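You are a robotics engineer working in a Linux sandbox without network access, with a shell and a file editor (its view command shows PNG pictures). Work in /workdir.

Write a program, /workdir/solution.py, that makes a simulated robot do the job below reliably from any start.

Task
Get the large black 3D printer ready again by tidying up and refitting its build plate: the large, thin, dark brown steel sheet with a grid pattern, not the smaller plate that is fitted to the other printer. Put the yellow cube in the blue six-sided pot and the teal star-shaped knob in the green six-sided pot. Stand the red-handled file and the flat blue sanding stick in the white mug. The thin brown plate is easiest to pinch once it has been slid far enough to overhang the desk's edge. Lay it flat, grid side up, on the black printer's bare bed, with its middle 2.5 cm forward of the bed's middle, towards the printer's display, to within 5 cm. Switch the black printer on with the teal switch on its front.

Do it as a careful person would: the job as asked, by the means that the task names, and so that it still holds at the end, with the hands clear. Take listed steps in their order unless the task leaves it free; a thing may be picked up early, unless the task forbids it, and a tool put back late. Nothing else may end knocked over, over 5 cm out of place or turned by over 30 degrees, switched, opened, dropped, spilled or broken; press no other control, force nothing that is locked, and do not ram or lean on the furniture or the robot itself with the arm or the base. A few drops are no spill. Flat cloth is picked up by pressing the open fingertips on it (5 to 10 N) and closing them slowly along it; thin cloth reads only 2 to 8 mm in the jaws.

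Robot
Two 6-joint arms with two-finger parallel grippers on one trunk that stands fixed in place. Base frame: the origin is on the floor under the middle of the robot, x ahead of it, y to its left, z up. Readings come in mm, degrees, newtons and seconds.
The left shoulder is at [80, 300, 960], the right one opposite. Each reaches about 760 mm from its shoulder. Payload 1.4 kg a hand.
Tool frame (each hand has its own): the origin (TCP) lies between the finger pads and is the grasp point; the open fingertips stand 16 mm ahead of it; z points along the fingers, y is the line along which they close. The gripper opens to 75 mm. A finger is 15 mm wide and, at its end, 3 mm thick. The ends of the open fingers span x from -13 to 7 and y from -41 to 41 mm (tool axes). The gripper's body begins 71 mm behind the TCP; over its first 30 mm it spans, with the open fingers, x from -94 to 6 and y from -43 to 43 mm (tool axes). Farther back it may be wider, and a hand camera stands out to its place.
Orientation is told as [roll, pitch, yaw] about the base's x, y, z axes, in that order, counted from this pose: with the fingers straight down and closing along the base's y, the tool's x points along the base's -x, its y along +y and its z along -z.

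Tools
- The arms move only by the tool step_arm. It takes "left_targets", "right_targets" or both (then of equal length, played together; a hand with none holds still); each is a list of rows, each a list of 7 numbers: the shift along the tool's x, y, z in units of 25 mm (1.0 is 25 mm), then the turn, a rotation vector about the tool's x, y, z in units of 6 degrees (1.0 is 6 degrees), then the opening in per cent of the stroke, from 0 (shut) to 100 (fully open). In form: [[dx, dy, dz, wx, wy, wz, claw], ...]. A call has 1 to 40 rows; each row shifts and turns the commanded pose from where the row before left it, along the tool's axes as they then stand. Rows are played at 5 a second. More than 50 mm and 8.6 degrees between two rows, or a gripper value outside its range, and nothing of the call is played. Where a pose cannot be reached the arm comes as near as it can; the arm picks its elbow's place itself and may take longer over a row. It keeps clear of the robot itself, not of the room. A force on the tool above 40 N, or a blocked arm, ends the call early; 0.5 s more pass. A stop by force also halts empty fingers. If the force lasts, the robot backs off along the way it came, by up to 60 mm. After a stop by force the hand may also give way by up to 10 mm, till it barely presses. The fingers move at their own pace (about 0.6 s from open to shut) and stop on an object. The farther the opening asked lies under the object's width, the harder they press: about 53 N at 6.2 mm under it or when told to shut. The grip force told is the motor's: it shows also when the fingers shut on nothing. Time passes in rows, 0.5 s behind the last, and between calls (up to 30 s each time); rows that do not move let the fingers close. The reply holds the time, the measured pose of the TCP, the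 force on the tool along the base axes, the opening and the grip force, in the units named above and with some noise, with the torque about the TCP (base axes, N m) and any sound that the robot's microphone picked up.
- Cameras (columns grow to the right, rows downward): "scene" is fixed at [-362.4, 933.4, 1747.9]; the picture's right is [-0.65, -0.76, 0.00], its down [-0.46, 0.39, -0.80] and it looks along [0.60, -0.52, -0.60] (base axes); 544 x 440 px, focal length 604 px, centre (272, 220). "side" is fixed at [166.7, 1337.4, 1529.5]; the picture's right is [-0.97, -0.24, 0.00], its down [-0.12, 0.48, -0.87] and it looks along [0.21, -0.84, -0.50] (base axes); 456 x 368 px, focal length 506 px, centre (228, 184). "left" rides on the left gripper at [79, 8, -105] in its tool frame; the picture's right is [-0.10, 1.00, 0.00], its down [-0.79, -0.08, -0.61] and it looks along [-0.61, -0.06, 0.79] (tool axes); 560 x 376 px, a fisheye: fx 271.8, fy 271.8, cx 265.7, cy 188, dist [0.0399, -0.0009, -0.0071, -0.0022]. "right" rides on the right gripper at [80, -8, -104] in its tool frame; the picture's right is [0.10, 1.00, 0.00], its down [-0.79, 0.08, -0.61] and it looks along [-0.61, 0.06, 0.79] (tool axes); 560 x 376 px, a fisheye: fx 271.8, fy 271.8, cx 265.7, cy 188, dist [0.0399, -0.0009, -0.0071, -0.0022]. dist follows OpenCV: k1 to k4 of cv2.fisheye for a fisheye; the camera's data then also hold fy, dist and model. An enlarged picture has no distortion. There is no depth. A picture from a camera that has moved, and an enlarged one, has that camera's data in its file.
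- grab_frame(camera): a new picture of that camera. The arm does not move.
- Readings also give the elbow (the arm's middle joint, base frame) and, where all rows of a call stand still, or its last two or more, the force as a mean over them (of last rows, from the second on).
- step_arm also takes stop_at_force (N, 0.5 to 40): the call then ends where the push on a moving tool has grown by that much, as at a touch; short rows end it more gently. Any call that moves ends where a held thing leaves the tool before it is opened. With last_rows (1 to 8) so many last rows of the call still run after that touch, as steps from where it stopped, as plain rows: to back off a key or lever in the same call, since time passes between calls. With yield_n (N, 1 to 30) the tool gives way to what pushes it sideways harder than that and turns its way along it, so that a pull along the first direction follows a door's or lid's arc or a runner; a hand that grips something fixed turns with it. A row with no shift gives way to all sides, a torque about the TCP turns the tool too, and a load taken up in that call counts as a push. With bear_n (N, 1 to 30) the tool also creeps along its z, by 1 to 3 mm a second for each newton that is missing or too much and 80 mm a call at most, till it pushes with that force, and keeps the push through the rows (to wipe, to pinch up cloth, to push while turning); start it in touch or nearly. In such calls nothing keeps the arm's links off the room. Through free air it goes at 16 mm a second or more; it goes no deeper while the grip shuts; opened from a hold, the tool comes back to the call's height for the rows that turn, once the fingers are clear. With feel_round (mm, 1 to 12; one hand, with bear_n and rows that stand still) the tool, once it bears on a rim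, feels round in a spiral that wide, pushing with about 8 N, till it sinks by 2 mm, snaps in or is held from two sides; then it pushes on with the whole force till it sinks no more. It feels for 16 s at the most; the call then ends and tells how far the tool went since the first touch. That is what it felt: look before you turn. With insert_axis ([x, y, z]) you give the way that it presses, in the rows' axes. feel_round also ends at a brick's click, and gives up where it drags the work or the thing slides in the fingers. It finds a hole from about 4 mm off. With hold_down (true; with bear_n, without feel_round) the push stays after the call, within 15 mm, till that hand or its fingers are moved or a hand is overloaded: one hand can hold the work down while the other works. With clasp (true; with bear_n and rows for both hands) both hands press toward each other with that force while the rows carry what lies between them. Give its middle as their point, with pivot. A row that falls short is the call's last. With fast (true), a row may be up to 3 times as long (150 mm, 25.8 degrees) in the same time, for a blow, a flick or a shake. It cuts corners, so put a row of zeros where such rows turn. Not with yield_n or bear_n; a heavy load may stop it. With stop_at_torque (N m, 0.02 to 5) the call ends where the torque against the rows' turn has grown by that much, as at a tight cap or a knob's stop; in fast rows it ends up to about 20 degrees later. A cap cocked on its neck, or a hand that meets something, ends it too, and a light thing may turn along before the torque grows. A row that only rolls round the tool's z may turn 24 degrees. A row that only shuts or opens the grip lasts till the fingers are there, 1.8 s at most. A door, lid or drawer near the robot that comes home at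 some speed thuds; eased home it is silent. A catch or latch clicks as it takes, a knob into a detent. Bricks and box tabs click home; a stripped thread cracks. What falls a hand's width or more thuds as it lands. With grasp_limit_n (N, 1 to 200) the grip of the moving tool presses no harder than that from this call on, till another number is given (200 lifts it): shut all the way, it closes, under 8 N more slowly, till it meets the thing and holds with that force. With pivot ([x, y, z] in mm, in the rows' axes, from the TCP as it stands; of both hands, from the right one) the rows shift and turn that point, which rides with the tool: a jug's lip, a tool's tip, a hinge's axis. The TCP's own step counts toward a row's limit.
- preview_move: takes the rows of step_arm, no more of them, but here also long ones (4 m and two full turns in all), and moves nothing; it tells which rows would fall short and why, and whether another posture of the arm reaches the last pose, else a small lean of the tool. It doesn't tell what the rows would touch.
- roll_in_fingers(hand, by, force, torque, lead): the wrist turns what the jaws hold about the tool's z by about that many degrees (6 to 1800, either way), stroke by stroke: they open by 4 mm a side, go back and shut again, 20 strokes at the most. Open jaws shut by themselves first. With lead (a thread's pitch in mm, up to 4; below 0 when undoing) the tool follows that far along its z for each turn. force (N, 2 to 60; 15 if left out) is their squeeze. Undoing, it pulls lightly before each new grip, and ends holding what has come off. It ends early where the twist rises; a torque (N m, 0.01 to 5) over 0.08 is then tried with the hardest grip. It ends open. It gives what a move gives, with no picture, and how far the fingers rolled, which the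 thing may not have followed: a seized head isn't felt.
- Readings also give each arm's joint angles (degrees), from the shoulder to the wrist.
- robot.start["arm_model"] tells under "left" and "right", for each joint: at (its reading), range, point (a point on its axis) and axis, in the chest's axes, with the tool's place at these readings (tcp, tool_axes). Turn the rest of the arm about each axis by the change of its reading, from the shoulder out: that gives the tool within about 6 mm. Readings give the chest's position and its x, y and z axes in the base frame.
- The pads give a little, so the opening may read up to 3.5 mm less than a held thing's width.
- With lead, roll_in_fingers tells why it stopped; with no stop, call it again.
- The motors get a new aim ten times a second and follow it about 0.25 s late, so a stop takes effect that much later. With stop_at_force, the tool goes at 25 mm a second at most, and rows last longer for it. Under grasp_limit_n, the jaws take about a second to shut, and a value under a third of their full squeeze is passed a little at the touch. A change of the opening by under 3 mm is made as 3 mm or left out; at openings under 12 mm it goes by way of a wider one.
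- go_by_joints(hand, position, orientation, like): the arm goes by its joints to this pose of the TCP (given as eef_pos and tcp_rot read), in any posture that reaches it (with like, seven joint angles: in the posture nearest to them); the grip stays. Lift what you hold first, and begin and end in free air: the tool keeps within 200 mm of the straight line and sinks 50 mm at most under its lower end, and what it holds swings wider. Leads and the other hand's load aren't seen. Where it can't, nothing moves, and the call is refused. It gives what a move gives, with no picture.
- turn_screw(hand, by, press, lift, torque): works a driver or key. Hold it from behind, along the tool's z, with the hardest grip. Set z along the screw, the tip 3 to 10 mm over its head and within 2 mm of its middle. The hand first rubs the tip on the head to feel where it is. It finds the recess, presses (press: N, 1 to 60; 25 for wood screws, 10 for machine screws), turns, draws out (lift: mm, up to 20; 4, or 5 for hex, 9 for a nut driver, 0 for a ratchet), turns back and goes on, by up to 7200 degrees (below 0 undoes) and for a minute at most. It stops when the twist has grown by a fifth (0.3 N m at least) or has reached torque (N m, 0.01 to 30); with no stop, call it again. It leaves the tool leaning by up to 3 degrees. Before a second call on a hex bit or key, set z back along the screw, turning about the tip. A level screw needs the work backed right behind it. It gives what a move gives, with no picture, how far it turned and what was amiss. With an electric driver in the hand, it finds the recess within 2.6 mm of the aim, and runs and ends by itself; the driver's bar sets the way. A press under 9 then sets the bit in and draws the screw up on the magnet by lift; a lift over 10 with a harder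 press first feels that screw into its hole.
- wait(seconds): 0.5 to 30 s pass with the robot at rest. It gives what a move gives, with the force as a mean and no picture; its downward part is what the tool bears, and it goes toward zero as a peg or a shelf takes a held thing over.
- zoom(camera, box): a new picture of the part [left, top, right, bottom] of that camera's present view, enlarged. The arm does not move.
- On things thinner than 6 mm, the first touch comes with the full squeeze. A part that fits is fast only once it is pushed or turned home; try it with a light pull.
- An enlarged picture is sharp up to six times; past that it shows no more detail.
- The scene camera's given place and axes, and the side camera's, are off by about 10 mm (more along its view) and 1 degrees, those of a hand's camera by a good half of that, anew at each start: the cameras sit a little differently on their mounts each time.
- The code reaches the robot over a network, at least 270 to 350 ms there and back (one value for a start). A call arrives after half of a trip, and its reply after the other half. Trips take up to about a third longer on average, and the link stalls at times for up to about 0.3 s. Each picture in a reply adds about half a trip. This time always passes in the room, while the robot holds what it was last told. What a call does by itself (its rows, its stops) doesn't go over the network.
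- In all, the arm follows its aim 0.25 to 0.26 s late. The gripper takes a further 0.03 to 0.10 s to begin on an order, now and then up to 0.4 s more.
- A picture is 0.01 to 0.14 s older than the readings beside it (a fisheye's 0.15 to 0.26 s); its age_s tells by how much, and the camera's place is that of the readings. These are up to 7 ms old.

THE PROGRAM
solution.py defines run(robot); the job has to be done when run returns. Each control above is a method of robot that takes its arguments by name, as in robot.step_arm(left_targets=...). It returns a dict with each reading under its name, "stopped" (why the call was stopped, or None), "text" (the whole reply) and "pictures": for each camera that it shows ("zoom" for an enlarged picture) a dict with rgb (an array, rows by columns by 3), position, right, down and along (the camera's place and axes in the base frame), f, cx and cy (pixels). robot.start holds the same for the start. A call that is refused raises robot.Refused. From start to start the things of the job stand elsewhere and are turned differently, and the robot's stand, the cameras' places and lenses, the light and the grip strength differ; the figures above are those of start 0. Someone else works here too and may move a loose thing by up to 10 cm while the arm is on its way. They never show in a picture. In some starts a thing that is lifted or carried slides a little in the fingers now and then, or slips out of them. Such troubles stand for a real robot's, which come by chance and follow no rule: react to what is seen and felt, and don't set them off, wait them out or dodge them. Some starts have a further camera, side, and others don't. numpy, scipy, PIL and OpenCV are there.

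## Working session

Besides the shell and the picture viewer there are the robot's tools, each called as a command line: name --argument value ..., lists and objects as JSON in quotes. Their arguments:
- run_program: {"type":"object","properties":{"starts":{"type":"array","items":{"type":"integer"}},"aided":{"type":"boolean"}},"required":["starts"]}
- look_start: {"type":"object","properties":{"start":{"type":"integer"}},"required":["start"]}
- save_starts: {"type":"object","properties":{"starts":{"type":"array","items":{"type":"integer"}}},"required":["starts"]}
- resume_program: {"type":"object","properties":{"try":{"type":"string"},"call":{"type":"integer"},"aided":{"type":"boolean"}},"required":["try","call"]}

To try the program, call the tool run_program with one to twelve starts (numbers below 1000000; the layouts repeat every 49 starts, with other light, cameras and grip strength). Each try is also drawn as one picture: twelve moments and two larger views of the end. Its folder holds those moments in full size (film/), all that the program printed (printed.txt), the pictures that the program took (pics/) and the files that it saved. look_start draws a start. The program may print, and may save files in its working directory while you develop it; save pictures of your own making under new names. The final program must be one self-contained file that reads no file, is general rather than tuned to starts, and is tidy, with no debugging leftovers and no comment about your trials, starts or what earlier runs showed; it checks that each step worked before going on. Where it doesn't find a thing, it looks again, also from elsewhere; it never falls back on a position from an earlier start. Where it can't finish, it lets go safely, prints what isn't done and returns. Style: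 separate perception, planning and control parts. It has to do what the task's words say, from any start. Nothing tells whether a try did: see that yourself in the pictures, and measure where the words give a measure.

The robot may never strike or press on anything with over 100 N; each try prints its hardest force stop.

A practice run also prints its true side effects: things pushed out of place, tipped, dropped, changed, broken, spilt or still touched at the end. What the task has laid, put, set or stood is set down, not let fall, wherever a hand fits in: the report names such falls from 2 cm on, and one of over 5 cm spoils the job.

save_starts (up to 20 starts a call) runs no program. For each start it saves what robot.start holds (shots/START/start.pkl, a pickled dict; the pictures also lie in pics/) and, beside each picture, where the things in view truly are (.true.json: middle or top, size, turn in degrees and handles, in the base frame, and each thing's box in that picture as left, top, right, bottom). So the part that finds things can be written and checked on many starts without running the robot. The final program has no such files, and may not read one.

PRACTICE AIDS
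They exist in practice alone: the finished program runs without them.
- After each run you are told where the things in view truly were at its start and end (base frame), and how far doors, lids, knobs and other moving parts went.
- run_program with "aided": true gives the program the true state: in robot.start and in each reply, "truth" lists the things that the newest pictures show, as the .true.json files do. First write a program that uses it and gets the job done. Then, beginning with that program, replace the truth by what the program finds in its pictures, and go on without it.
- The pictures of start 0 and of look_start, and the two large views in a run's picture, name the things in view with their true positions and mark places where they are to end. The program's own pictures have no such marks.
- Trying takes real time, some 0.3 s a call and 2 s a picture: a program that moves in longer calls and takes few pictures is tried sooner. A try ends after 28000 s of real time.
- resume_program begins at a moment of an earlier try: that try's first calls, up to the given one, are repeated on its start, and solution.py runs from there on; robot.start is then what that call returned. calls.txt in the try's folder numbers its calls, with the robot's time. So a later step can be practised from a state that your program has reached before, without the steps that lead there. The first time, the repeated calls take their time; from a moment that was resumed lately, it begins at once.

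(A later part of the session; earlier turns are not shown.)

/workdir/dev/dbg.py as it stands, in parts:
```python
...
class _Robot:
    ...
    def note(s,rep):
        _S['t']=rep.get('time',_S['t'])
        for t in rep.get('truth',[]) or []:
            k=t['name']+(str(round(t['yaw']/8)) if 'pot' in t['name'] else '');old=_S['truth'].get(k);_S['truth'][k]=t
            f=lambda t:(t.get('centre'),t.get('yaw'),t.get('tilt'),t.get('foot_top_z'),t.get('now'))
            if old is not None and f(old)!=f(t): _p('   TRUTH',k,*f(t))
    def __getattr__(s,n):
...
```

View /workdir/runs/011_start0/film.png

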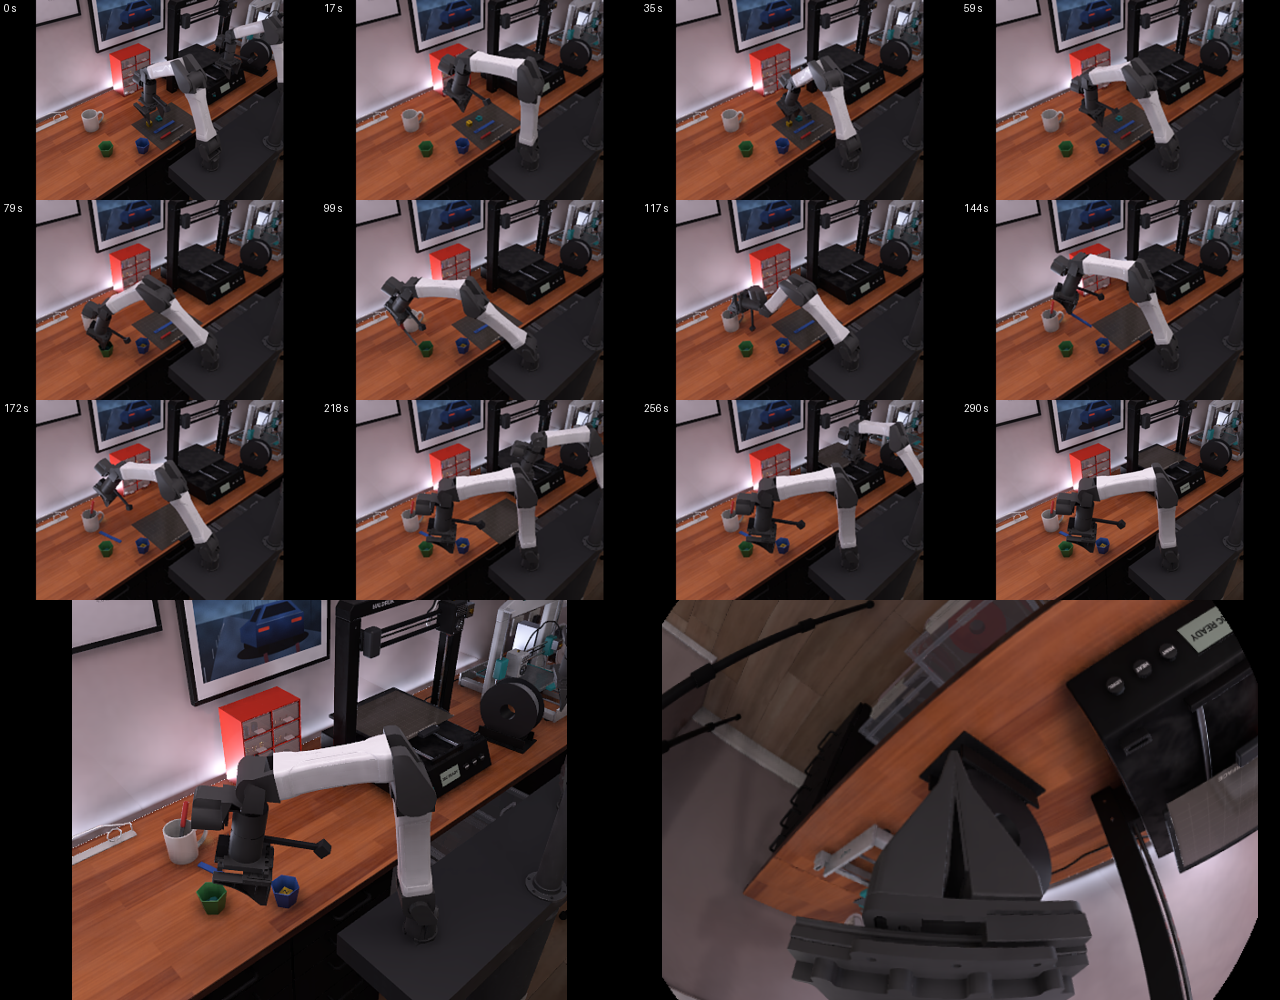

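```bash
cd /workdir && cut -c1-170 runs/011_start0/out.txt | sed -n '28,175p'
```

```text
  29.1 #17      find yellow cube 1.00 [511.3 250.5 741. ] -0
  29.1 #17      find teal knob 0.83 [510.6 186.4 741. ] 56
  29.1 #17      find teal knob 0.86 [508.5 183.8 741. ] -18
  29.1 #17      find teal knob 0.85 [508.4 181.8 741. ] 53
  29.1 #17      find teal knob 0.64 [508.4 183.2 741. ] -22
  29.1 #17      find teal knob 0.59 [510.2 180.8 741. ] -17
  29.1 #17      find file 0.71 [389.  240.9 741. ] -89
  29.1 #17      find file 0.92 [388.1 243.9 741. ] -90
  29.1 #17      find file 0.88 [388.4 241.4 741. ] -90
  29.1 #17      find file 0.79 [389.6 242.8 741. ] -90
  29.1 #17      find file 0.88 [391.6 241.2 741. ] -90
  29.1 #17      find sanding stick 0.96 [445.3 204.1 741. ] 92
  29.1 #17      find sanding stick 0.99 [443.9 203.9 741. ] 90
  29.1 #17      find sanding stick 0.97 [444.1 201.5 741. ] 90
  29.1 #17      find sanding stick 0.73 [444.6 202.3 741. ] 90
  29.1 #17      find sanding stick 0.88 [445.9 201.6 741. ] 89
  29.1 #17      find blue pot 0.94 [391.8 393.  740. ] -25
  29.1 #17      find blue pot 0.94 [393.5 391.3 739.9] 34
  29.1 #17      find blue pot 0.84 [393.5 391.4 740. ] -27
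  29.1 #17      find green pot 1.00 [490.  534.6 740. ] -10
  29.1 #17      find green pot 0.87 [491.7 533.2 740. ] -7
  29.1 #17      find white mug 0.65 [688.  504.7 740. ] -3
  29.1 #17      find white mug 0.81 [700.1 493.2 740. ] 2
  29.1 #17  pick yellow cube
  34.7 #18    tr l [481.3 256.  816.8] F [ 0.5 -0.5 -0.3] w 47.6 err [-1.8  0.2 -3.3] q [ -6.  34. 100.  29.   3. -10.]
  34.7 #19    look 7 plate True [456.6 172.   -0.4]
  34.7 #19      find yellow cube 1.00 [511.6 251.8 741. ] -0
  40.1 #22    st l [504.4 250.7 768.1] F [-5.8  1.9 -1.1] w 47.6 err [-1.  -1.1 -0.3] 0.5
  41.5 #23       TRUTH test cube [504.0, 252.0, 754.0] -90.0 0 [741.0, 766.0] None
  41.5 #23    grip (0,) l [505.2 251.  768.9] F [-0.3  1.2 -0.7] w 24.0
  43.6 #24       TRUTH test cube [503.0, 252.0, 805.0] -90.0 0 [792.0, 817.0] None
  43.6 #24    st l [504.1 253.  819.8] F [-3.8  0.9 -2.4] w 24.0 err [-1.3  1.2 -3.6] 0.6
  43.6 #24  put_in_pot yellow cube
  46.0 #25       TRUTH test cube [383.0, 392.0, 833.0] -74.0 1 [821.0, 846.0] None
  46.0 #25    tr l [384.  391.4 849.1] F [-0.9 -1.   2.1] w 24.0 err [-1.7  0.1 -1.9] q [ 16.  14. 121.  28.   1.  -2.]
  46.0 #26    look 8 plate True [456.3 172.2  -0.4] held [ 3.5  0.  28.4] [  -0.6 -160.2   -0.1]
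  46.0 #26      find blue pot 0.71 [396.2 391.7 739.9] -24
  48.5 #27       TRUTH test cube [388.0, 392.0, 816.0] -73.0 1 [803.0, 828.0] None
  49.8 #28       TRUTH test cube [388.0, 391.0, 816.0] -72.0 1 [803.0, 828.0] None
  51.0 #29       TRUTH test cube [390.0, 391.0, 817.0] -73.0 0 [804.0, 829.0] None
  51.0 #29    st l [391.  389.7 832.8] F [ 0.7  0.7 -2.2] w 24.0 err [ 0.9 -0.2  0.5] 0.4
  53.3 #30       TRUTH test cube [390.0, 390.0, 774.0] -72.0 1 [761.0, 786.0] None
  53.3 #30    st l [390.2 389.7 789.6] F [-0.3 -0.4  1.9] w 24.0 err [ 0.1 -0.2  0.8] 0.3
  54.5 #31       TRUTH test cube [389.0, 388.0, 756.0] -72.0 0 [744.0, 769.0] None
  54.5 #31       TRUTH printed plant pot-22 [388.0, 391.0, 768.0] -174.0 0 [740.0, 796.0] None
  54.5 #31    grip (33.0,) l [390.3 389.5 789.6] F [-0.1  0.4  2. ] w 33.0
  56.9 #32    st l [390.  389.7 849.5] F [-1.8 -0.6 -2.5] w 33.0 err [-0.1 -0.2 -1.3] 0.5
  56.9 #32  locate blue pot
  59.0 #33    tr l [403.9 385.9 903.1] F [-6.2 -1.5 -0.4] w 0.0 err [-0.1  0.6  0.1] q [14. 30. 85. 67.  0. -3.]
  59.0 #34    look 9 plate True [456.3 172.1  -0.4]
  59.0 #34      find blue pot 0.90 [396.1 390.5 739.9] -25
  59.0 #34    inside True
  59.0 #34  pick teal knob
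  62.1 #35    tr l [484.  189.5 822.5] F [2.5 0.7 1.9] w 37.0 err [-1.7 -0.2 -1.2] q [-14.  36.  95.  31.  -0.  -2.]
  62.1 #36    look 10 plate True [456.3 172.   -0.4]
  62.1 #36      find teal knob 0.65 [511.6 181.5 741. ] -17
  65.3 #37    st l [507.2 182.  773.1] F [-4.4  2.   1.6] w 37.0 err [ 0.2 -0.6  1.1] 0.2
  66.5 #38    grip (0,) l [508.9 181.8 772.9] F [-3.1  0.6  2. ] w 14.0
  68.5 #39       TRUTH printed star knob [502.0, 183.0, 802.0] -90.0 1 [790.0, 814.0] None
  68.5 #39    st l [506.2 183.2 822.3] F [-2.8  0.7 -3.2] w 14.0 err [-0.8  0.6 -4.7] 0.4
  68.5 #39  put_in_pot teal knob
  72.0 #40       TRUTH printed star knob [484.0, 536.0, 836.0] -48.0 1 [824.0, 848.0] None
  72.0 #40    tr l [488.4 535.2 856.1] F [-5.3 -4.1  0.1] w 14.2 err [0.8 1.9 1.2] q [29. 43. 74. 44.  1. -2.]
  72.0 #41    look 11 plate False [456.3 172.   -0.4] held [ 8.6  0.  30.9] [   5.4 -159.5   -1.1]
  72.0 #41      find green pot 0.54 [492.5 534.4 739.9] -10
  74.4 #42       TRUTH printed star knob [486.0, 535.0, 817.0] -48.0 1 [805.0, 829.0] None
  75.6 #43       TRUTH printed star knob [485.0, 533.0, 815.0] -48.0 1 [803.0, 828.0] None
  76.8 #44       TRUTH printed star knob [484.0, 533.0, 811.0] -48.0 0 [799.0, 823.0] None
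  76.8 #44    st l [488.8 532.4 831.6] F [6.1 2.8 0.1] w 14.2 err [-1.2 -0.6 -4.7] 0.3
  79.1 #45       TRUTH printed star knob [488.0, 536.0, 780.0] -47.0 1 [767.0, 792.0] None
  79.1 #45    st l [492.1 534.2 799.2] F [-4.4 -2.6  1.9] w 14.2 err [2.1 1.2 6.4] 0.6
  80.6 #46       TRUTH printed star knob [485.0, 532.0, 756.0] -42.0 0 [744.0, 768.0] None
  80.6 #46       TRUTH printed plant pot-12 [485.0, 533.0, 768.0] -99.0 0 [740.0, 796.0] None
  80.6 #46    grip (23.0,) l [492.5 534.5 799.1] F [0.5 0.1 0.9] w 23.2
  82.8 #47    st l [491.3 533.1 854.9] F [ 0.9  0.6 -1.2] w 23.2 err [1.3 0.  0. ] 0.1
  82.8 #47  locate green pot
  84.6 #48    tr l [486.1 520.6 904.3] F [5.3 3.9 1.8] w 0.0 err [ 1.  -0.4  1.9] q [27. 57. 36. 80.  1. -3.]
  84.6 #49    look 12 plate True [456.1 172.   -0.4]
  84.6 #49      find green pot 0.80 [493.7 531.2 739.8] -8
  84.6 #49    inside True
  84.6 #49  pick file
  88.3 #50    tr l [386.5 252.6 816.7] F [ 5.6  1.3 -2.1] w 36.0 err [-1.6  0.8 -1.5] q [  4.  25. 117.  41.  -9. -88.]
  88.3 #51    look 13 plate True [456.1 171.9  -0.3]
  88.3 #51      find file 0.53 [391.3 241.7 741. ] -91
  91.5 #52    st l [390.2 240.8 759.5] F [-0.1  0.7  4. ] w 36.0 err [-1.1  0.5  0.6] 0.1
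  92.8 #53       TRUTH hand file [383.0, 198.0, 747.0] -92.0 0 [741.0, 753.0] None
  92.8 #53       TRUTH build plate [437.0, 173.0, 746.0] -90.0 0 [740.0, 752.0] None
  92.8 #53    grip (0,) l [390.2 240.4 759.6] F [-0.3  1.4  3.3] w 13.0
  94.8 #54       TRUTH hand file [384.0, 198.0, 797.0] -92.0 0 [791.0, 804.0] None
  94.8 #54    st l [390.8 241.4 810.1] F [ 1.2  0.  -3.6] w 13.0 err [-0.4  1.2 -3.8] 0.5
  94.8 #54  stand_in_mug file
  94.8 #54    locate white mug
  98.8 #55         TRUTH hand file [536.0, 592.0, 889.0] -164.0 45 [828.0, 949.0] None
  98.8 #55      tr l [565.1 597.9 928.1] F [-2.4 -0.8 -0.5] w 13.0 err [0.7 2.4 4. ] q [32. 55. 39. 52. -7. 11.]
  98.8 #56         TRUTH hand file [537.0, 592.0, 889.0] -164.0 45 [828.0, 950.0] None
  98.8 #56      look 14 plate False [456.1 171.9  -0.3] held [-11.2  -1.   27.5] [-173.8    1.5  -42.6]
  98.8 #56        find white mug 0.57 [700.5 492.4 740. ] 7
 102.3 #57       TRUTH hand file [614.0, 439.0, 940.0] 163.0 72 [862.0, 1017.0] None
 102.3 #57    tr l [625.4 429.3 983. ] F [0.6 0.9 1.7] w 13.0 err [-1.4 -0.9 -3.3] q [ 8. 29. 88.  1. 14.  6.]
 102.3 #58    look 15 plate False [456.1 171.9  -0.3] held [-9.3 -2.8 23.7] [178.8   8.1  16.7]
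 104.9 #59       TRUTH hand file [636.0, 430.0, 931.0] 114.0 88 [851.0, 1010.0] None
 104.9 #59    tr l [635.  415.9 972.8] F [ 0.4 -0.8  1.7] w 13.0 err [-1.1  0.9 -3. ] q [  7.  29. 106. -33.  12.   9.]
 104.9 #60    look 16 plate False [456.1 171.9  -0.3] held [-9.1 -2.7 23.2] [178.7   7.9  14.4]
 107.7 #61       TRUTH hand file [703.0, 446.0, 926.0] 113.0 89 [846.0, 1005.0] None
 107.7 #61       TRUTH bed spring [813.0, 163.0, 884.0] -87.0 0 [874.0, 894.0] None
 109.0 #62       TRUTH hand file [703.0, 447.0, 926.0] 111.0 89 [847.0, 1006.0] None
 109.0 #62       TRUTH bed spring [814.0, 189.0, 884.0] -97.0 0 [874.0, 894.0] None
 109.0 #62       TRUTH bed spring [813.0, 163.0, 884.0] -87.0 0 [874.0, 894.0] None
 109.0 #62    st l [701.8 435.5 967.7] F [ 0.  -1.2  0.8] w 13.0 err [-0.1  0.7 -0.1] 0.3
 110.8 #63       TRUTH hand file [700.0, 455.0, 899.0] 114.0 88 [819.0, 979.0] None
 110.8 #63       TRUTH bed spring [814.0, 189.0, 884.0] -97.0 0 [874.0, 894.0] None
 110.8 #63       TRUTH bed spring [813.0, 163.0, 884.0] -87.0 0 [874.0, 894.0] None
 110.8 #63    st l [698.9 443.6 940.7] F [ 0.5 -0.8  2.1] w 13.0 err [-0.4  0.1 -0.9] 0.5
 112.6 #64       TRUTH hand file [697.0, 462.0, 870.0] 115.0 88 [791.0, 950.0] None
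 112.6 #64       TRUTH bed spring [814.0, 189.0, 884.0] -97.0 0 [874.0, 894.0] None
 112.6 #64       TRUTH bed spring [813.0, 163.0, 884.0] -87.0 0 [874.0, 894.0] None
 112.6 #64    st l [696.  450.1 911.6] F [-2.5 -1.3  2.5] w 13.0 err [-0.9 -1.6 -3.7] 0.9
 114.3 #65       TRUTH hand file [695.0, 470.0, 846.0] 114.0 88 [766.0, 925.0] None
 114.3 #65       TRUTH bed spring [814.0, 189.0, 884.0] -97.0 0 [874.0, 894.0] None
 114.3 #65    st l [693.9 458.9 887.3] F [-0.8 -0.7  1.9] w 13.0 err [-0.5 -0.8 -1.8] 0.8
 116.1 #66       TRUTH hand file [695.0, 478.0, 826.0] 110.0 89 [746.0, 906.0] None
 116.1 #66    st l [692.6 466.4 867.4] F [-0.5  0.   2.3] w 13.0 err [ 0.6 -1.4  4.5] 0.3
 117.4 #67       TRUTH hand file [700.0, 483.0, 814.0] 122.0 55 [745.0, 883.0] None
 117.4 #67    grip (48,) l [692.8 466.6 865.4] F [-1.5 -1.3  2.2] w 48.0
 119.6 #68    st l [635.4 447.9 897.3] F [ 4.   2.1 -1.1] w 48.0 err [-0.8 -0.5 -6.4] 0.6
 119.6 #68  locate white mug
 122.2 #69    tr l [581.5 447.1 942.5] F [ 7.   1.2 -2.3] w 0.0 err [ 1.1 -0.8 -3.1] q [16. 40. 64. 43.  1. -3.]
 122.2 #70    look 17 plate False [456.1 171.9  -0.3]
 122.2 #70      find white mug 0.55 [700.4 493.6 740. ] 10
 122.2 #70    inside True
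 122.2 #70  pick sanding stick
 127.3 #71    tr l [440.7 134.3 812.4] F [-7.8  5.   1.2] w 40.0 err [-3.2  2.1 -1.6] q [-34.  56.  67.  70.  15.  53.]
 127.3 #72    look 18 plate True [456.  171.9  -0.4]
 127.3 #72      find sanding stick 0.96 [446.6 201.7 741. ] 90
 132.9 #75    st l [446.7 147.6 760.2] F [-1.6 -0.4  6.1] w 39.8 err [ 0.5 -1.   3.3] 0.5
 134.2 #76       TRUTH sanding stick [438.0, 205.0, 745.0] -90.0 0 [742.0, 749.0] None
 134.2 #76       TRUTH build plate [437.0, 174.0, 746.0] -90.0 0 [740.0, 752.0] None
 134.2 #76    grip (0,) l [444.  149.6 760. ] F [-0.1 -1.3  5.1] w 13.4
 136.2 #77       TRUTH sanding stick [440.0, 204.0, 792.0] -90.0 0 [788.0, 795.0] None
 136.2 #77    st l [445.2 148.9 807.3] F [-0.1 -0.9 -1.6] w 13.4 err [-1.   0.4 -4.7] 0.7
 136.2 #77  stand_in_mug sanding stick
 136.2 #77    locate white mug
 140.7 #78         TRUTH sanding stick [622.0, 309.0, 867.0] 17.0 54 [809.0, 926.0] None
 140.7 #78         TRUTH shaft coupler [819.0, 152.0, 949.0] -107.0 0 [936.0, 961.0] None
 140.7 #78         TRUTH model tyre [826.0, 131.0, 818.0] -106.0 0 [812.0, 824.0] None
 140.7 #78      tr l [650.  316.5 921.2] F [-1.6 -0.4 -0.1] w 13.4 err [ 1.2 -1.3 -2.9] q [ -0.  59.  33.  55.  10. -16.]
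 140.7 #79         TRUTH shaft coupler [817.0, 186.0, 949.0] -90.0 0 [936.0, 961.0] None
 140.7 #79         TRUTH bed spring [813.0, 163.0, 884.0] -87.0 0 [874.0, 894.0] None
```

```bash
cd /workdir && sed -i "s/if old is not None and f(old)!=f(t): _p/if old is not None and f(old)!=f(t) and any(w in k for w in ('cube','knob','file','stick','pot','mug','plate','portal','spool')): _p/" dev/dbg.py && grep -v -e 'bed spring' -e coupler -e tyre -e 'TRUTH m' -e 'TRUTH n' -e bearing runs/011_start0/out.txt | cut -c1-150 | awk '$1>140.7' | grep -v -e ' tr l' | sed -n '1,30p'; echo ...; grep -v -e 'bed spring' -e coupler -e tyre -e bearing runs/011_start0/out.txt | cut -c1-150 | sed -n '/hand_over/,$p'
```

```text
 144.2 #80         TRUTH sanding stick [440.0, 470.0, 954.0] 52.0 44 [903.0, 1006.0] None
 144.2 #81      look 20 plate False [456.  171.9  -0.4] held [21.3 -2.4 66. ] [-177.1   -0.7  -24.8]
 144.2 #81        find white mug 0.66 [698.9 495.4 740.1] 9
 148.9 #82       TRUTH sanding stick [577.0, 464.0, 911.0] -165.0 93 [840.0, 981.0] None
 148.9 #83    look 21 plate False [456.  171.9  -0.4] held [21.1 -2.5 67.7] [-176.6   -0.4  -28.4]
 151.7 #84       TRUTH sanding stick [638.0, 481.0, 908.0] -171.0 93 [838.0, 978.0] None
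 151.7 #84    st l [627.4 475.1 962.2] F [-4.3 -1.1 -0.1] w 13.4 err [ 0.5 -0.6  0.3] 0.3
 153.5 #85       TRUTH sanding stick [637.0, 481.0, 881.0] -171.0 93 [811.0, 951.0] None
 153.5 #85    st l [627.3 474.4 935.4] F [-1.1  0.1  1. ] w 13.4 err [ 0.  -0.9 -0.5] 0.2
 155.3 #86       TRUTH sanding stick [637.0, 482.0, 854.0] -167.0 93 [784.0, 925.0] None
 155.3 #86    st l [626.2 476.6 909.2] F [-0.4  0.2  3.1] w 13.4 err [-0.9  0.9 -0.3] 0.3
 157.2 #87       TRUTH sanding stick [636.0, 481.0, 828.0] -171.0 93 [758.0, 898.0] None
 157.2 #87    st l [626.5 475.2 882.5] F [0.1 1.2 2.5] w 13.4 err [-0.4 -0.7 -0.7] 0.3
 158.8 #88       TRUTH sanding stick [640.0, 483.0, 810.0] -166.0 94 [740.0, 880.0] None
 158.8 #88    st l [627.7 478.5 864.3] F [-0.2  0.   2.8] w 13.4 err [0.9 2.4 7.4] 1.2
 160.1 #89       TRUTH sanding stick [569.0, 461.0, 743.0] -163.0 180 [740.0, 747.0] None
 160.1 #89    grip (48,) l [627.2 477.7 862.9] F [-0.9 -0.1  3. ] w 48.4
 162.4 #90    st l [572.1 457.8 899.5] F [ 6.5  1.8 -4. ] w 48.4 err [ 0.5 -1.5 -3.9] 0.1
 162.4 #90  locate white mug
 165.0 #92    look 22 plate False [456.  171.9  -0.4]
 165.0 #92      find white mug 0.61 [699.1 490.5 740. ] -6
 165.0 #92    inside False
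 165.0 #92  locate sanding stick
 168.6 #94    look 23 plate True [456.  171.9  -0.4]
 168.6 #94      find sanding stick 0.69 [577.5 456.7 741. ] 17
 168.6 #94  pick sanding stick
 168.6 #94    ! the left hand cannot get at the sanding stick
 168.6 #94  let_go left
 168.6 #94  locate white mug
 172.2 #96    look 24 plate False [456.  171.9  -0.4]
...
 189.0 #110  hand_over
 190.7 #111    tr r [ 249.2 -540.4  999.2] F [-2.   3.  -2.2] w 0.0 err [-0.8 -0.4 -0.8] q [-52.   8.  90.  72.   0.  -1.]
 190.7 #111    find_plate left
 193.8 #112      tr l [385.8 184.4 976. ] F [ 1.3  0.6 -0.8] w 0.0 err [-1.4 -1.4 -4.4] q [-19.  20.  81.  73.  -0.  -3.]
 193.8 #113      look 32 plate True [455.7 172.4  -0.1]
 193.8 #113    pinch_tab left 
 197.6 #114      tr l [316.7 173.  805.3] F [-0.9  1.8  0.2] w 50.0 err [-1.6  0.3 -3.7] q [-33.  22. 122.  39.  -0.  55.]
 197.6 #115      look 33 plate True [455.7 172.4  -0.1]
 200.6 #116      st l [317.5 173.5 758.3] F [-1.5  0.3  7.9] w 49.8 err [-0.7  0.8  4.3] 0.2
 202.3 #117      grip (0,) l [320.2 173.2 758.2] F [0.5 0.2 5.9] w 24.6
 204.9 #118    st l [286.5  76.6 758.9] F [-2.5  3.9 -0.4] w 24.6 err [3.7 2.1 1.7] 1.7
 206.2 #119    grip (50.0,) l [282.9  75.3 758.8] F [-1.4  2.2  3.1] w 49.6
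 208.3 #120    st l [283.   76.5 808.4] F [ 0.3  0.5 -2.8] w 49.6 err [ 0.3  2.  -1.8] 0.4
 213.3 #121    tr l [250.  541.5 999.1] F [-0.4 -0.8 -3.1] w 49.6 err [-0.   1.5 -0.9] q [51.  9. 90. 73.  2. -1.]
 213.3 #121  carry_plate
 213.3 #121    find_plate right
 217.9 #122      tr r [346.2   7.5 969. ] F [-2.8 -3.1 -1.1] w 0.0 err [ 0.3 -0.   1.5] q [47. 27. 71. 64. -0.  1.]
 217.9 #123      look 34 plate True [419.6  72.8  -0.8]
 217.9 #123    calibrate right
 220.3 #124      tr r [362.1  59.3 935.1] F [-6.8 -8.3 -2.5] w 75.0 err [1.  1.  1.2] q [50. 39. 60. 63.  2.  3.]
 220.3 #125      look 35 plate True [419.   72.5  -0.3]
 223.0 #126      tr r [402.5  75.9 912.1] F [-5.2 -4.8 -1.3] w 75.0 err [0.9 0.6 2.2] q [ 48.  57.  34.  76.  10. -30.]
 223.0 #127      look 36 plate True [421.7  72.9  -0.9]
 223.0 #127        fingers True [-2.7  7.2  8.1 -0.1 -0.3 -0.4]
 226.5 #128      tr r [350.   62.6 905.3] F [3.5 4.5 0.7] w 75.0 err [ 0.  -0.3 -4.4] q [51. 43. 62. 63. -6. 36.]
 226.5 #129      look 37 plate True [423.   74.7  -0.3]
 229.9 #130    tr r [ 328.8 -212.4  915.5] F [3.9 1.3 1.3] w 0.0 err [ 0.1  0.9 -1. ] q [ 18.  -8. 128.  36.   1.   4.]
 229.9 #131    look 38 plate True [422.4  74.2  -0.1]
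 229.9 #131      find black printer 1.00 [ 403.  -162.2  742.3] 0
 229.9 #131    pinch_tab right 
 233.9 #132      tr r [284.5  75.4 810.1] F [ -5.9 -10.   -0.2] w 49.8 err [-0.4  1.1  1.1] q [ 62.  53.  65.  61.   3. -26.]
 233.9 #133      look 39 plate True [421.5  73.9  -0.4]
 236.9 #134      st r [284.   75.3 758.5] F [0.2 0.  4.1] w 49.8 err [-0.1  0.4  4.5] 0.3
 238.3 #135      grip (0,) r [284.3  74.9 758.6] F [-1.4 -3.4  3.4] w 24.6
 240.4 #136    st r [282.3  73.1 768.2] F [ 0.5  2.6 -3.8] w 24.6 err [ -2.6  -1.3 -10.8] 1.3
 245.1 #139    st r [282.7  72.8 790.1] F [-0.5  1.2 -4.5] w 24.6 err [-2.1 -1.6 -0.9] 0.4
 250.6 #140    st r [ 335.6 -299.3  924.8] F [ 1.   1.3 -4.3] w 24.6 err [-6.7 -4.1  2.1] 1.6
 254.3 #141    st r [ 517.3 -299.   924.4] F [-9.2 -0.6 -6.2] w 24.6 err [-8.2 -5.3  4.4] 1.9
 257.7 #143    st r [ 524.4 -295.5  904.6] F [1.7 0.2 1.4] w 24.6 err [-1.2 -1.9  7.6] 0.4
 258.9 #144    grip (60.0,) r [ 535.  -294.2  907.2] F [3.8 1.3 1. ] w 59.6
 260.8 #145    st r [ 514.  -292.7  926.4] F [10.9  1.3  1.1] w 59.6 err [ 1.6  1.  -0.6] 0.3
 260.8 #145  seat_plate
 265.0 #146    tr r [ 480.5 -287.4 1038.6] F [ 5.5 -0.6  3.2] w 0.0 err [-0.6 -0.9 -3.4] q [ 2. 23. 64. 68.  1.  2.]
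 265.0 #147    look 40 plate False [421.5  73.9  -0.4]
 265.0 #147      on bed [ 662.3 -294.4  887.8] (array([ 661.7, -292.2,  888.6]), 0.5110290283988013)
 265.0 #147  switch_on
 268.0 #148    tr r [ 338.3 -221.   913.5] F [4.6 1.5 2. ] w 0.0 err [-0.8  2.1 -1.2] q [ 16.  -6. 126.  35.   1.   4.]
 268.0 #149    look 41 plate False [421.5  73.9  -0.4]
 268.0 #149      find black printer 1.00 [ 402.6 -162.   741.2] 0
 268.0 #149      travel -0.23096656548413236
 271.1 #150    tr r [ 357.5 -147.8  813.8] F [-0.6  0.2  2.8] w 0.0 err [-2.3 -0.5 -1.7] q [ 35.   9. 144. -10. -20.  29.]
 271.1 #151    look 42 plate False [421.5  73.9  -0.4]
 276.3 #154    st r [ 390.7 -145.   803.8] F [-1.5 -0.7 -3.5] w 0.0 err [1.9 2.2 1.8] 0.6
 279.0 #155    st r [ 387.1 -170.6  800.9] F [ 2.4  3.4 -0.6] w 0.0 err [-1.9  5.6 -1. ] 1.2
 281.2 #156    st r [ 358.9 -165.8  814. ] F [ 5.3  1.3 -4.2] w 0.0 err [-1.  -0.5 -1.5] 0.3
 284.4 #157    tr r [ 335.9 -222.4  912.2] F [-4.8 -0.8 -1.7] w 0.0 err [-2.   0.6 -1.4] q [ 16.  -7. 127.  35.   1.   3.]
 284.4 #158    look 43 plate False [421.5  73.9  -0.4]
 284.4 #158      find black printer 0.96 [ 403.5 -163.9  740.7] -0
 284.4 #158      travel 13.571011356094369
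 286.1 #159  tr l [ 251.8  540.8 1001.7] F [-1.9 -1.4 -3. ] w 49.6 err [1.8 0.8 1.7] q [51.  9. 90. 73.  1. -1.]
 289.4 #160  tr r [ 250.4 -539.5  998.6] F [-3.1  4.1 -3.1] w 0.0 err [ 0.4  0.5 -1.4] q [-51.   9.  89.  72.   1.  -0.]
 289.4 #160  end
```

```bash
cd /workdir; wc -l src/*.py dev/*.py; cat src/00_geometry.py src/10_shapes.py
```

```text
   169 src/00_geometry.py
   122 src/10_shapes.py
   260 src/20_camera.py
   240 src/30_things.py
   139 src/40_planning.py
   181 src/45_plans.py
   100 src/50_control.py
   428 src/60_job.py
     7 dev/build.py
    34 dev/cam.py
    22 dev/col.py
    46 dev/col2.py
    61 dev/dbg.py
    29 dev/e1.py
    39 dev/e2.py
    35 dev/e3.py
    72 dev/e4.py
    77 dev/e5.py
    72 dev/e6.py
    28 dev/fing.py
    49 dev/fit1.py
    40 dev/fit2.py
    21 dev/fr.py
    20 dev/kin.py
    17 dev/lib0.py
    14 dev/mont.py
    37 dev/mountstat.py
    15 dev/off.py
    20 dev/pr.py
    19 dev/t1.py
     8 dev/t2.py
    49 dev/t3.py
    15 dev/t4.py
    46 dev/t5.py
    20 dev/tab.py
  2551 total
"""Tidy a 3D printer's build plate, lay it on the printer's bed and switch the printer on.

Units are millimetres and degrees; poses are 4 x 4 matrices in the robot's base frame.
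Parts: geometry and known shapes, perception, planning, control, and the job itself.
"""
import itertools
import math
from dataclasses import dataclass

import cv2
import numpy as np
from scipy.ndimage import binary_fill_holes, map_coordinates

# ======================================================================================
# Geometry
# ======================================================================================

UP = np.array([0.0, 0.0, 1.0])
FINGERS_DOWN = np.diag([-1.0, 1.0, -1.0])


def rot(x=0.0, y=0.0, z=0.0):
    """Rotation matrix of a rotation vector."""
    return cv2.Rodrigues(np.radians([x, y, z], dtype=float))[0]


def rotvec(matrix):
    return np.degrees(cv2.Rodrigues(np.ascontiguousarray(matrix[:3, :3]))[0].ravel())


def pose(position=(0.0, 0.0, 0.0), rotation=None):
    result = np.eye(4)
    result[:3, 3] = position
    if rotation is not None:
        result[:3, :3] = rotation
    return result


def inverse(frame):
    back = frame[:3, :3].T
    return pose(-back @ frame[:3, 3], back)


def apply(frame, points):
    return np.asarray(points, float) @ frame[:3, :3].T + frame[:3, 3]


def shifted(frame, by):
    return pose(frame[:3, 3] + by, frame[:3, :3])


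def nudge(six):
    """Small pose from three shifts and a rotation vector."""
    return pose(six[:3], rot(*six[3:]))


def difference(start, end):
    """The six numbers that nudge start onto end, in start's axes."""
    step = inverse(start) @ end
    return np.r_[step[:3, 3], rotvec(step)]


def gap(start, end):
    """Distance between two poses, with a degree counted as five millimetres."""
    step = difference(start, end)
    return max(np.linalg.norm(step[:3]), 5 * np.linalg.norm(step[3:]))


def apart(first, second):
    """Level distance between two poses."""
    return float(np.linalg.norm(first[:2, 3] - second[:2, 3]))


def between(start, end, part):
    turn = rotvec(start[:3, :3].T @ end[:3, :3])
    return pose(start[:3, 3] + part * (end[:3, 3] - start[:3, 3]), start[:3, :3] @ rot(*(part * turn)))


def hand_axes(yaw, pitch=0.0, lean=0.0):
    """Fingers pitched away from the camera's side and leant along the closing line."""
    return rot(z=yaw) @ rot(x=lean) @ rot(y=-pitch) @ FINGERS_DOWN


def heading(vector):
    return math.degrees(math.atan2(vector[1], vector[0]))


def wrap(angle, period=360.0):
    return (angle + period / 2) % period - period / 2


def box_points(xs, ys, zs):
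    return np.array(list(itertools.product(xs, ys, zs)), float)


def ring(radius, height, sides, centre=(0.0, 0.0)):
    angles = np.arange(sides) * 2 * np.pi / sides
    return np.c_[centre[0] + radius * np.cos(angles), centre[1] + radius * np.sin(angles),
                 np.full(sides, float(height))]


class Kinematics:
    """One arm. Joints: azimuth, shoulder, elbow, wrist pitch, wrist bend and roll."""

    SHOULDER_OUT, UPPER_ARM, FOREARM, ELBOW_KINK = 20.0, 264.0, 252.3, 13.7
    WRIST_LINK, HAND_LENGTH, TCP_OFFSET = 74.0, 166.2, 44.2
    LOW = np.array([-140.0, -88.0, 24.0, -88.0, -88.0, -118.0])
    HIGH = np.array([140.0, 118.0, 175.0, 88.0, 88.0, 118.0])

    def __init__(self, root):
        self.root = np.asarray(root, float)

    def chain(self, joints):
        """Tool pose; elbow, wrist and hand joints; the axis of the wrist's bend."""
        azimuth, shoulder, elbow, pitch, bend, roll = np.radians(joints)
        out = np.array([math.cos(azimuth), math.sin(azimuth), 0.0])
        across = np.array([-out[1], out[0], 0.0])

        def along(angle):
            return math.sin(angle) * out + math.cos(angle) * UP

        link = shoulder + elbow + pitch
        at_elbow = self.root + self.SHOULDER_OUT * out + self.UPPER_ARM * along(shoulder)
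        at_wrist = at_elbow + self.FOREARM * along(shoulder + elbow - math.radians(self.ELBOW_KINK))
        at_hand = at_wrist + self.WRIST_LINK * along(link)
        z = math.cos(bend) * along(link) + math.sin(bend) * across
        x0 = along(link + math.pi / 2)
        y0 = math.cos(bend) * across - math.sin(bend) * along(link)
        x = math.cos(roll) * x0 + math.sin(roll) * y0
        y = math.cos(roll) * y0 - math.sin(roll) * x0
        tool = pose(at_hand + self.HAND_LENGTH * z + self.TCP_OFFSET * x, np.array([x, y, z]).T)
        return tool, (at_elbow, at_wrist, at_hand), x0

    def forward(self, joints):
        return self.chain(joints)[0]

    def solve(self, tool):
        """Joints for a tool pose; the arm is stretched towards one that is too far away."""
        x, y, z = tool[:3, :3].T
        hand = tool[:3, 3] - self.TCP_OFFSET * x - self.HAND_LENGTH * z - self.root
        azimuth = math.atan2(hand[1], hand[0])
        cos, sin = math.cos(azimuth), math.sin(azimuth)
        bend = math.asin(max(-1.0, min(1.0, z[1] * cos - z[0] * sin)))
        link = math.atan2(z[0] * cos + z[1] * sin, z[2]) % (2 * math.pi)
        out = math.hypot(hand[0], hand[1]) - self.SHOULDER_OUT - self.WRIST_LINK * math.sin(link)
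        up = hand[2] - self.WRIST_LINK * math.cos(link)
        span, a, b = math.hypot(out, up), self.UPPER_ARM, self.FOREARM
        fold = math.acos(max(-1.0, min(1.0, (span * span - a * a - b * b) / (2 * a * b))))
        shoulder = math.atan2(out, up) - math.atan2(b * math.sin(fold), a + b * math.cos(fold))
        elbow = fold + math.radians(self.ELBOW_KINK)
        x0 = np.array([cos * math.cos(link), sin * math.cos(link), -math.sin(link)])
        roll = math.atan2(-(y @ x0), x @ x0)
        return np.degrees([azimuth, shoulder, elbow, link - shoulder - elbow, bend, roll])

    def margin(self, joints):
        """Degrees left to the joints' ends; the elbow's end is taken short of the stretched arm."""
        return min((joints - self.LOW).min(), (self.HIGH - joints).min())

    def gravity_torques(self, joints):
        """Rough torque of the arm's own weight on the three pitch joints, in N m."""
        azimuth = math.radians(joints[0])
        out = np.array([math.cos(azimuth), math.sin(azimuth), 0.0])
        tool, (elbow, wrist, hand), _ = self.chain(joints)
        e, w, h, t = ((p - self.root) @ out - self.SHOULDER_OUT for p in (elbow, wrist, hand, tool[:3, 3]))
        masses = np.array([1.3, 1.0, 0.85, 0.7])
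        places = np.array([e / 2, (e + w) / 2, h, (h + t) / 2])
        return 9.8e-3 * np.array([masses @ places, masses[1:] @ (places[1:] - e), masses[2:] @ (places[2:] - w)])


# ======================================================================================
# Known shapes
# ======================================================================================

DESK = 740.0              # The world's frame is put where the desk top is seen, at this height.
PLATE_TOP = DESK + 1.0
SHEET_DEPTH, SHEET_WIDTH = 250.0, 300.0
TAB_DEPTH, TAB_WIDTH, TAB_HEIGHT = 25.0, 80.0, 12.0
TAB_X = -(SHEET_DEPTH + TAB_DEPTH) / 2   # The plate's origin is under the middle of its sheet.
FULL_OPENING, TIP = 75.0, 16.0

FINGER_Z = np.array([-53.0, -41.0, -30.0, -25.0, -20.0, -15.0, -10.0, -5.0, 0.0, 5.0, 10.0, 13.0])
FINGER_THICKNESS = np.array([23.7, 19.0, 14.4, 12.5, 10.3, 8.2, 6.6, 5.7, 4.8, 3.8, 2.8, 2.4])
FINGER_FACE = 6.3


def gripper_parts(opening):
    """Convex pieces of the gripper that its own camera sees, in the tool's frame."""
    half = opening / 2
    slices = ((16.0, -4.0, 2.0), (10.0, -15.0, 2.8), (-10.0, -27.0, 6.6), (-30.0, -39.0, 14.4),
              (-53.0, -55.0, 23.7), (-72.0, -70.0, 21.0))
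    parts = [box_points((-94.0, 8.0), (-46.0, 46.0), (-100.0, -64.0))]
    for side in (-1, 1):
        rims = [box_points((back, FINGER_FACE), (side * half, side * (half + thick)), (z,)) for z, back, thick in slices]
        parts += [np.r_[a, b] for a, b in zip(rims, rims[1:])]
    return parts


def finger_outline(opening):
    """Points on the fingers' outer edges and tips, and the direction in which each edge runs."""
    z = np.linspace(-50.0, 12.0, 32)
    thick = np.interp(z, FINGER_Z, FINGER_THICKNESS)
    points, runs = [], []
    for side in (-1, 1):
        points.append(np.c_[np.full(32, FINGER_FACE), side * (opening / 2 + thick), z])
        runs.append(-side * np.c_[np.zeros(32), side * np.gradient(thick, z), np.ones(32)])
        points.append(np.tile([6.0, side * (opening / 2 + 0.7), 15.3], (4, 1)))
        runs.append(np.tile([0.0, 1.0, 0.0], (4, 1)))
    return np.concatenate(points), np.concatenate(runs)


def plate_outline():
    """Points round the sheet, bar the tab, and the direction in which each edge runs."""
    x, y = SHEET_DEPTH / 2, SHEET_WIDTH / 2
    corners = np.array([[-x, -y, 0.7], [-x, y, 0.7], [x, y, 0.7], [x, -y, 0.7]])
    points, runs = [], []
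    for start, end in zip(corners, np.roll(corners, -1, axis=0)):
        points.append(start + np.linspace(0.03, 0.97, 40)[:, None] * (end - start))
        runs.append(np.tile((end - start) / np.linalg.norm(end - start), (40, 1)))
    points, runs = np.concatenate(points), np.concatenate(runs)
    free = (points[:, 0] > 1 - x) | (np.abs(points[:, 1]) > TAB_WIDTH / 2 + 15)
    return points[free], runs[free]




def drum(radius, low, high, sides=16, centre=(0.0, 0.0)):
    return np.r_[ring(radius, low, sides, centre), ring(radius, high, sides, centre)]


@dataclass(frozen=True, eq=False)
class Kind:
    """What a thing looks like. Its frame lies in its foot; a rod runs along x."""

    name: str
    colour: tuple           # First and last hue and least saturation; empty for a pale thing.
    parts: list             # Convex pieces that have this colour.
    period: float           # The turn after which it looks the same; 0 if its heading is of no concern.
    height: float = 0.0
    radius: float = 0.0     # Round the span below, which together make its footprint.
    span: tuple = (0.0, 0.0)
    width: float = 0.0      # Between the jaws.
    face: tuple = ()        # Pieces whose outline is fitted, if not all the parts.
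    weights: tuple = ()     # A mix of red, green and blue that rises at that outline, if its tint doesn't do.

    @property
    def middle(self):
        return np.concatenate(self.parts).mean(axis=0)

    @property
    def is_rod(self):
        return self.period == 180

    @property
    def balls(self):
        """Balls that enclose it, as rows of x, y, z and radius."""
        radius = self.radius if self.is_rod else self.height / 2 + 3
        return np.array([[x, 0.0, self.height / 2, radius] for x in np.unique(np.linspace(*self.span, 6))])


POT_PARTS, FLOOR = [np.r_[ring(27.0, 0.0, 6), ring(36.0, 56.0, 6)]], 6.0
CUBE = Kind("yellow cube", (31, 60, 0.5), [box_points((-12.5, 12.5), (-12.5, 12.5), (0, 25))], 90,
            height=25.0, radius=16.0, width=25.0,
            face=(box_points((-12.3, 12.3), (-12.3, 12.3), (25,)),), weights=(0, -1, 0))
KNOB = Kind("teal knob", (160, 203, 0.36),
            [drum(14.5, 0, 12), drum(7.5, 12, 24), *(drum(6.5, 0, 12, 10, at) for at in ring(14.3, 0, 5)[:, :2])],
            72, height=24.0, radius=20.0, width=15.0)
STICK = Kind("sanding stick", (212, 245, 0.38), [box_points((-70, 70), (-9, 9), (0.5, 6.7))], 180,
             height=7.0, radius=9.0, span=(-70.0, 70.0), width=18.0)
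FILE = Kind("file", (345, 6, 0.5),
            [np.r_[box_points((-33.5, 33.5), (-6.8, 6.8), (3, 9)), box_points((-33.5, 33.5), (-3.8, 3.8), (0, 12))]], 180,
            height=12.0, radius=7.0, span=(-35.0, 125.0), width=14.0)
BLUE_POT = Kind("blue pot", (212, 335, 0.22), POT_PARTS, 60, height=56.0, radius=36.0)
GREEN_POT = Kind("green pot", (33, 158, 0.2), POT_PARTS, 60, height=56.0, radius=36.0)
MUG = Kind("white mug", (), [drum(39.0, 2.0, 95.0, 24)], 0, height=95.0, radius=39.0, weights=(0, 1.5, -1.5))
MUG_HANDLE_REACH, MUG_HANDLE_TOP = 78.0, 85.0
HOLDERS = {CUBE: BLUE_POT, KNOB: GREEN_POT, FILE: MUG, STICK: MUG}

# The printer's frame lies on the desk under its switch when that is off; x runs towards its back.
PANEL = pose((0.0, 0.0, 54.0), rot(y=-64.5))      # At the switch, with z out of the panel and x up along it.
SWITCH_TRAVEL, SWITCH_WIDTH, SWITCH_HEIGHT = 14.0, 8.0, 12.0
PRINTER = Kind("black printer", (), [apply(PANEL, box_points((-14, 26), (-152.5, -68.5), (-SWITCH_HEIGHT / 2,)))], 0,
               weights=(0, -1, 0))                # It is known by its pale display.
DESK_EDGE, PRINTER_SIDE, UPRIGHTS_FRONT = -100.0, 48.0, 237.0
BED_FRONT, BED_Y, BED_HEIGHT, SHEET_GOAL_X = 160.0, -132.0, 145.0, 260.0
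PRINTER_PANEL = ((-7, 40), (-312, PRINTER_SIDE), (0, 90))
PRINTER_BED = ((BED_FRONT, 415), (-287, 23), (0, BED_HEIGHT))
PRINTER_BOXES = (((30, 425), (-312, PRINTER_SIDE), (0, 98)), ((70, 425), (-225, -40), (0, 115)),
                 ((UPRIGHTS_FRONT, 285), (67, 116), (0, 600)), ((UPRIGHTS_FRONT, 285), (-380, -331), (0, 600)),
                 ((195, 285), (-400, 135), (425, 600)), ((165, 240), (-305, -220), (395, 500)),
                 ((-40, 180), (-620, -420), (0, 220)), ((400, 600), (130, 365), (0, 240)),
                 ((520, 700), (-800, 1500), (0, 900)))    # Base, rails, frame and head; the spool, drawers and wall.
```

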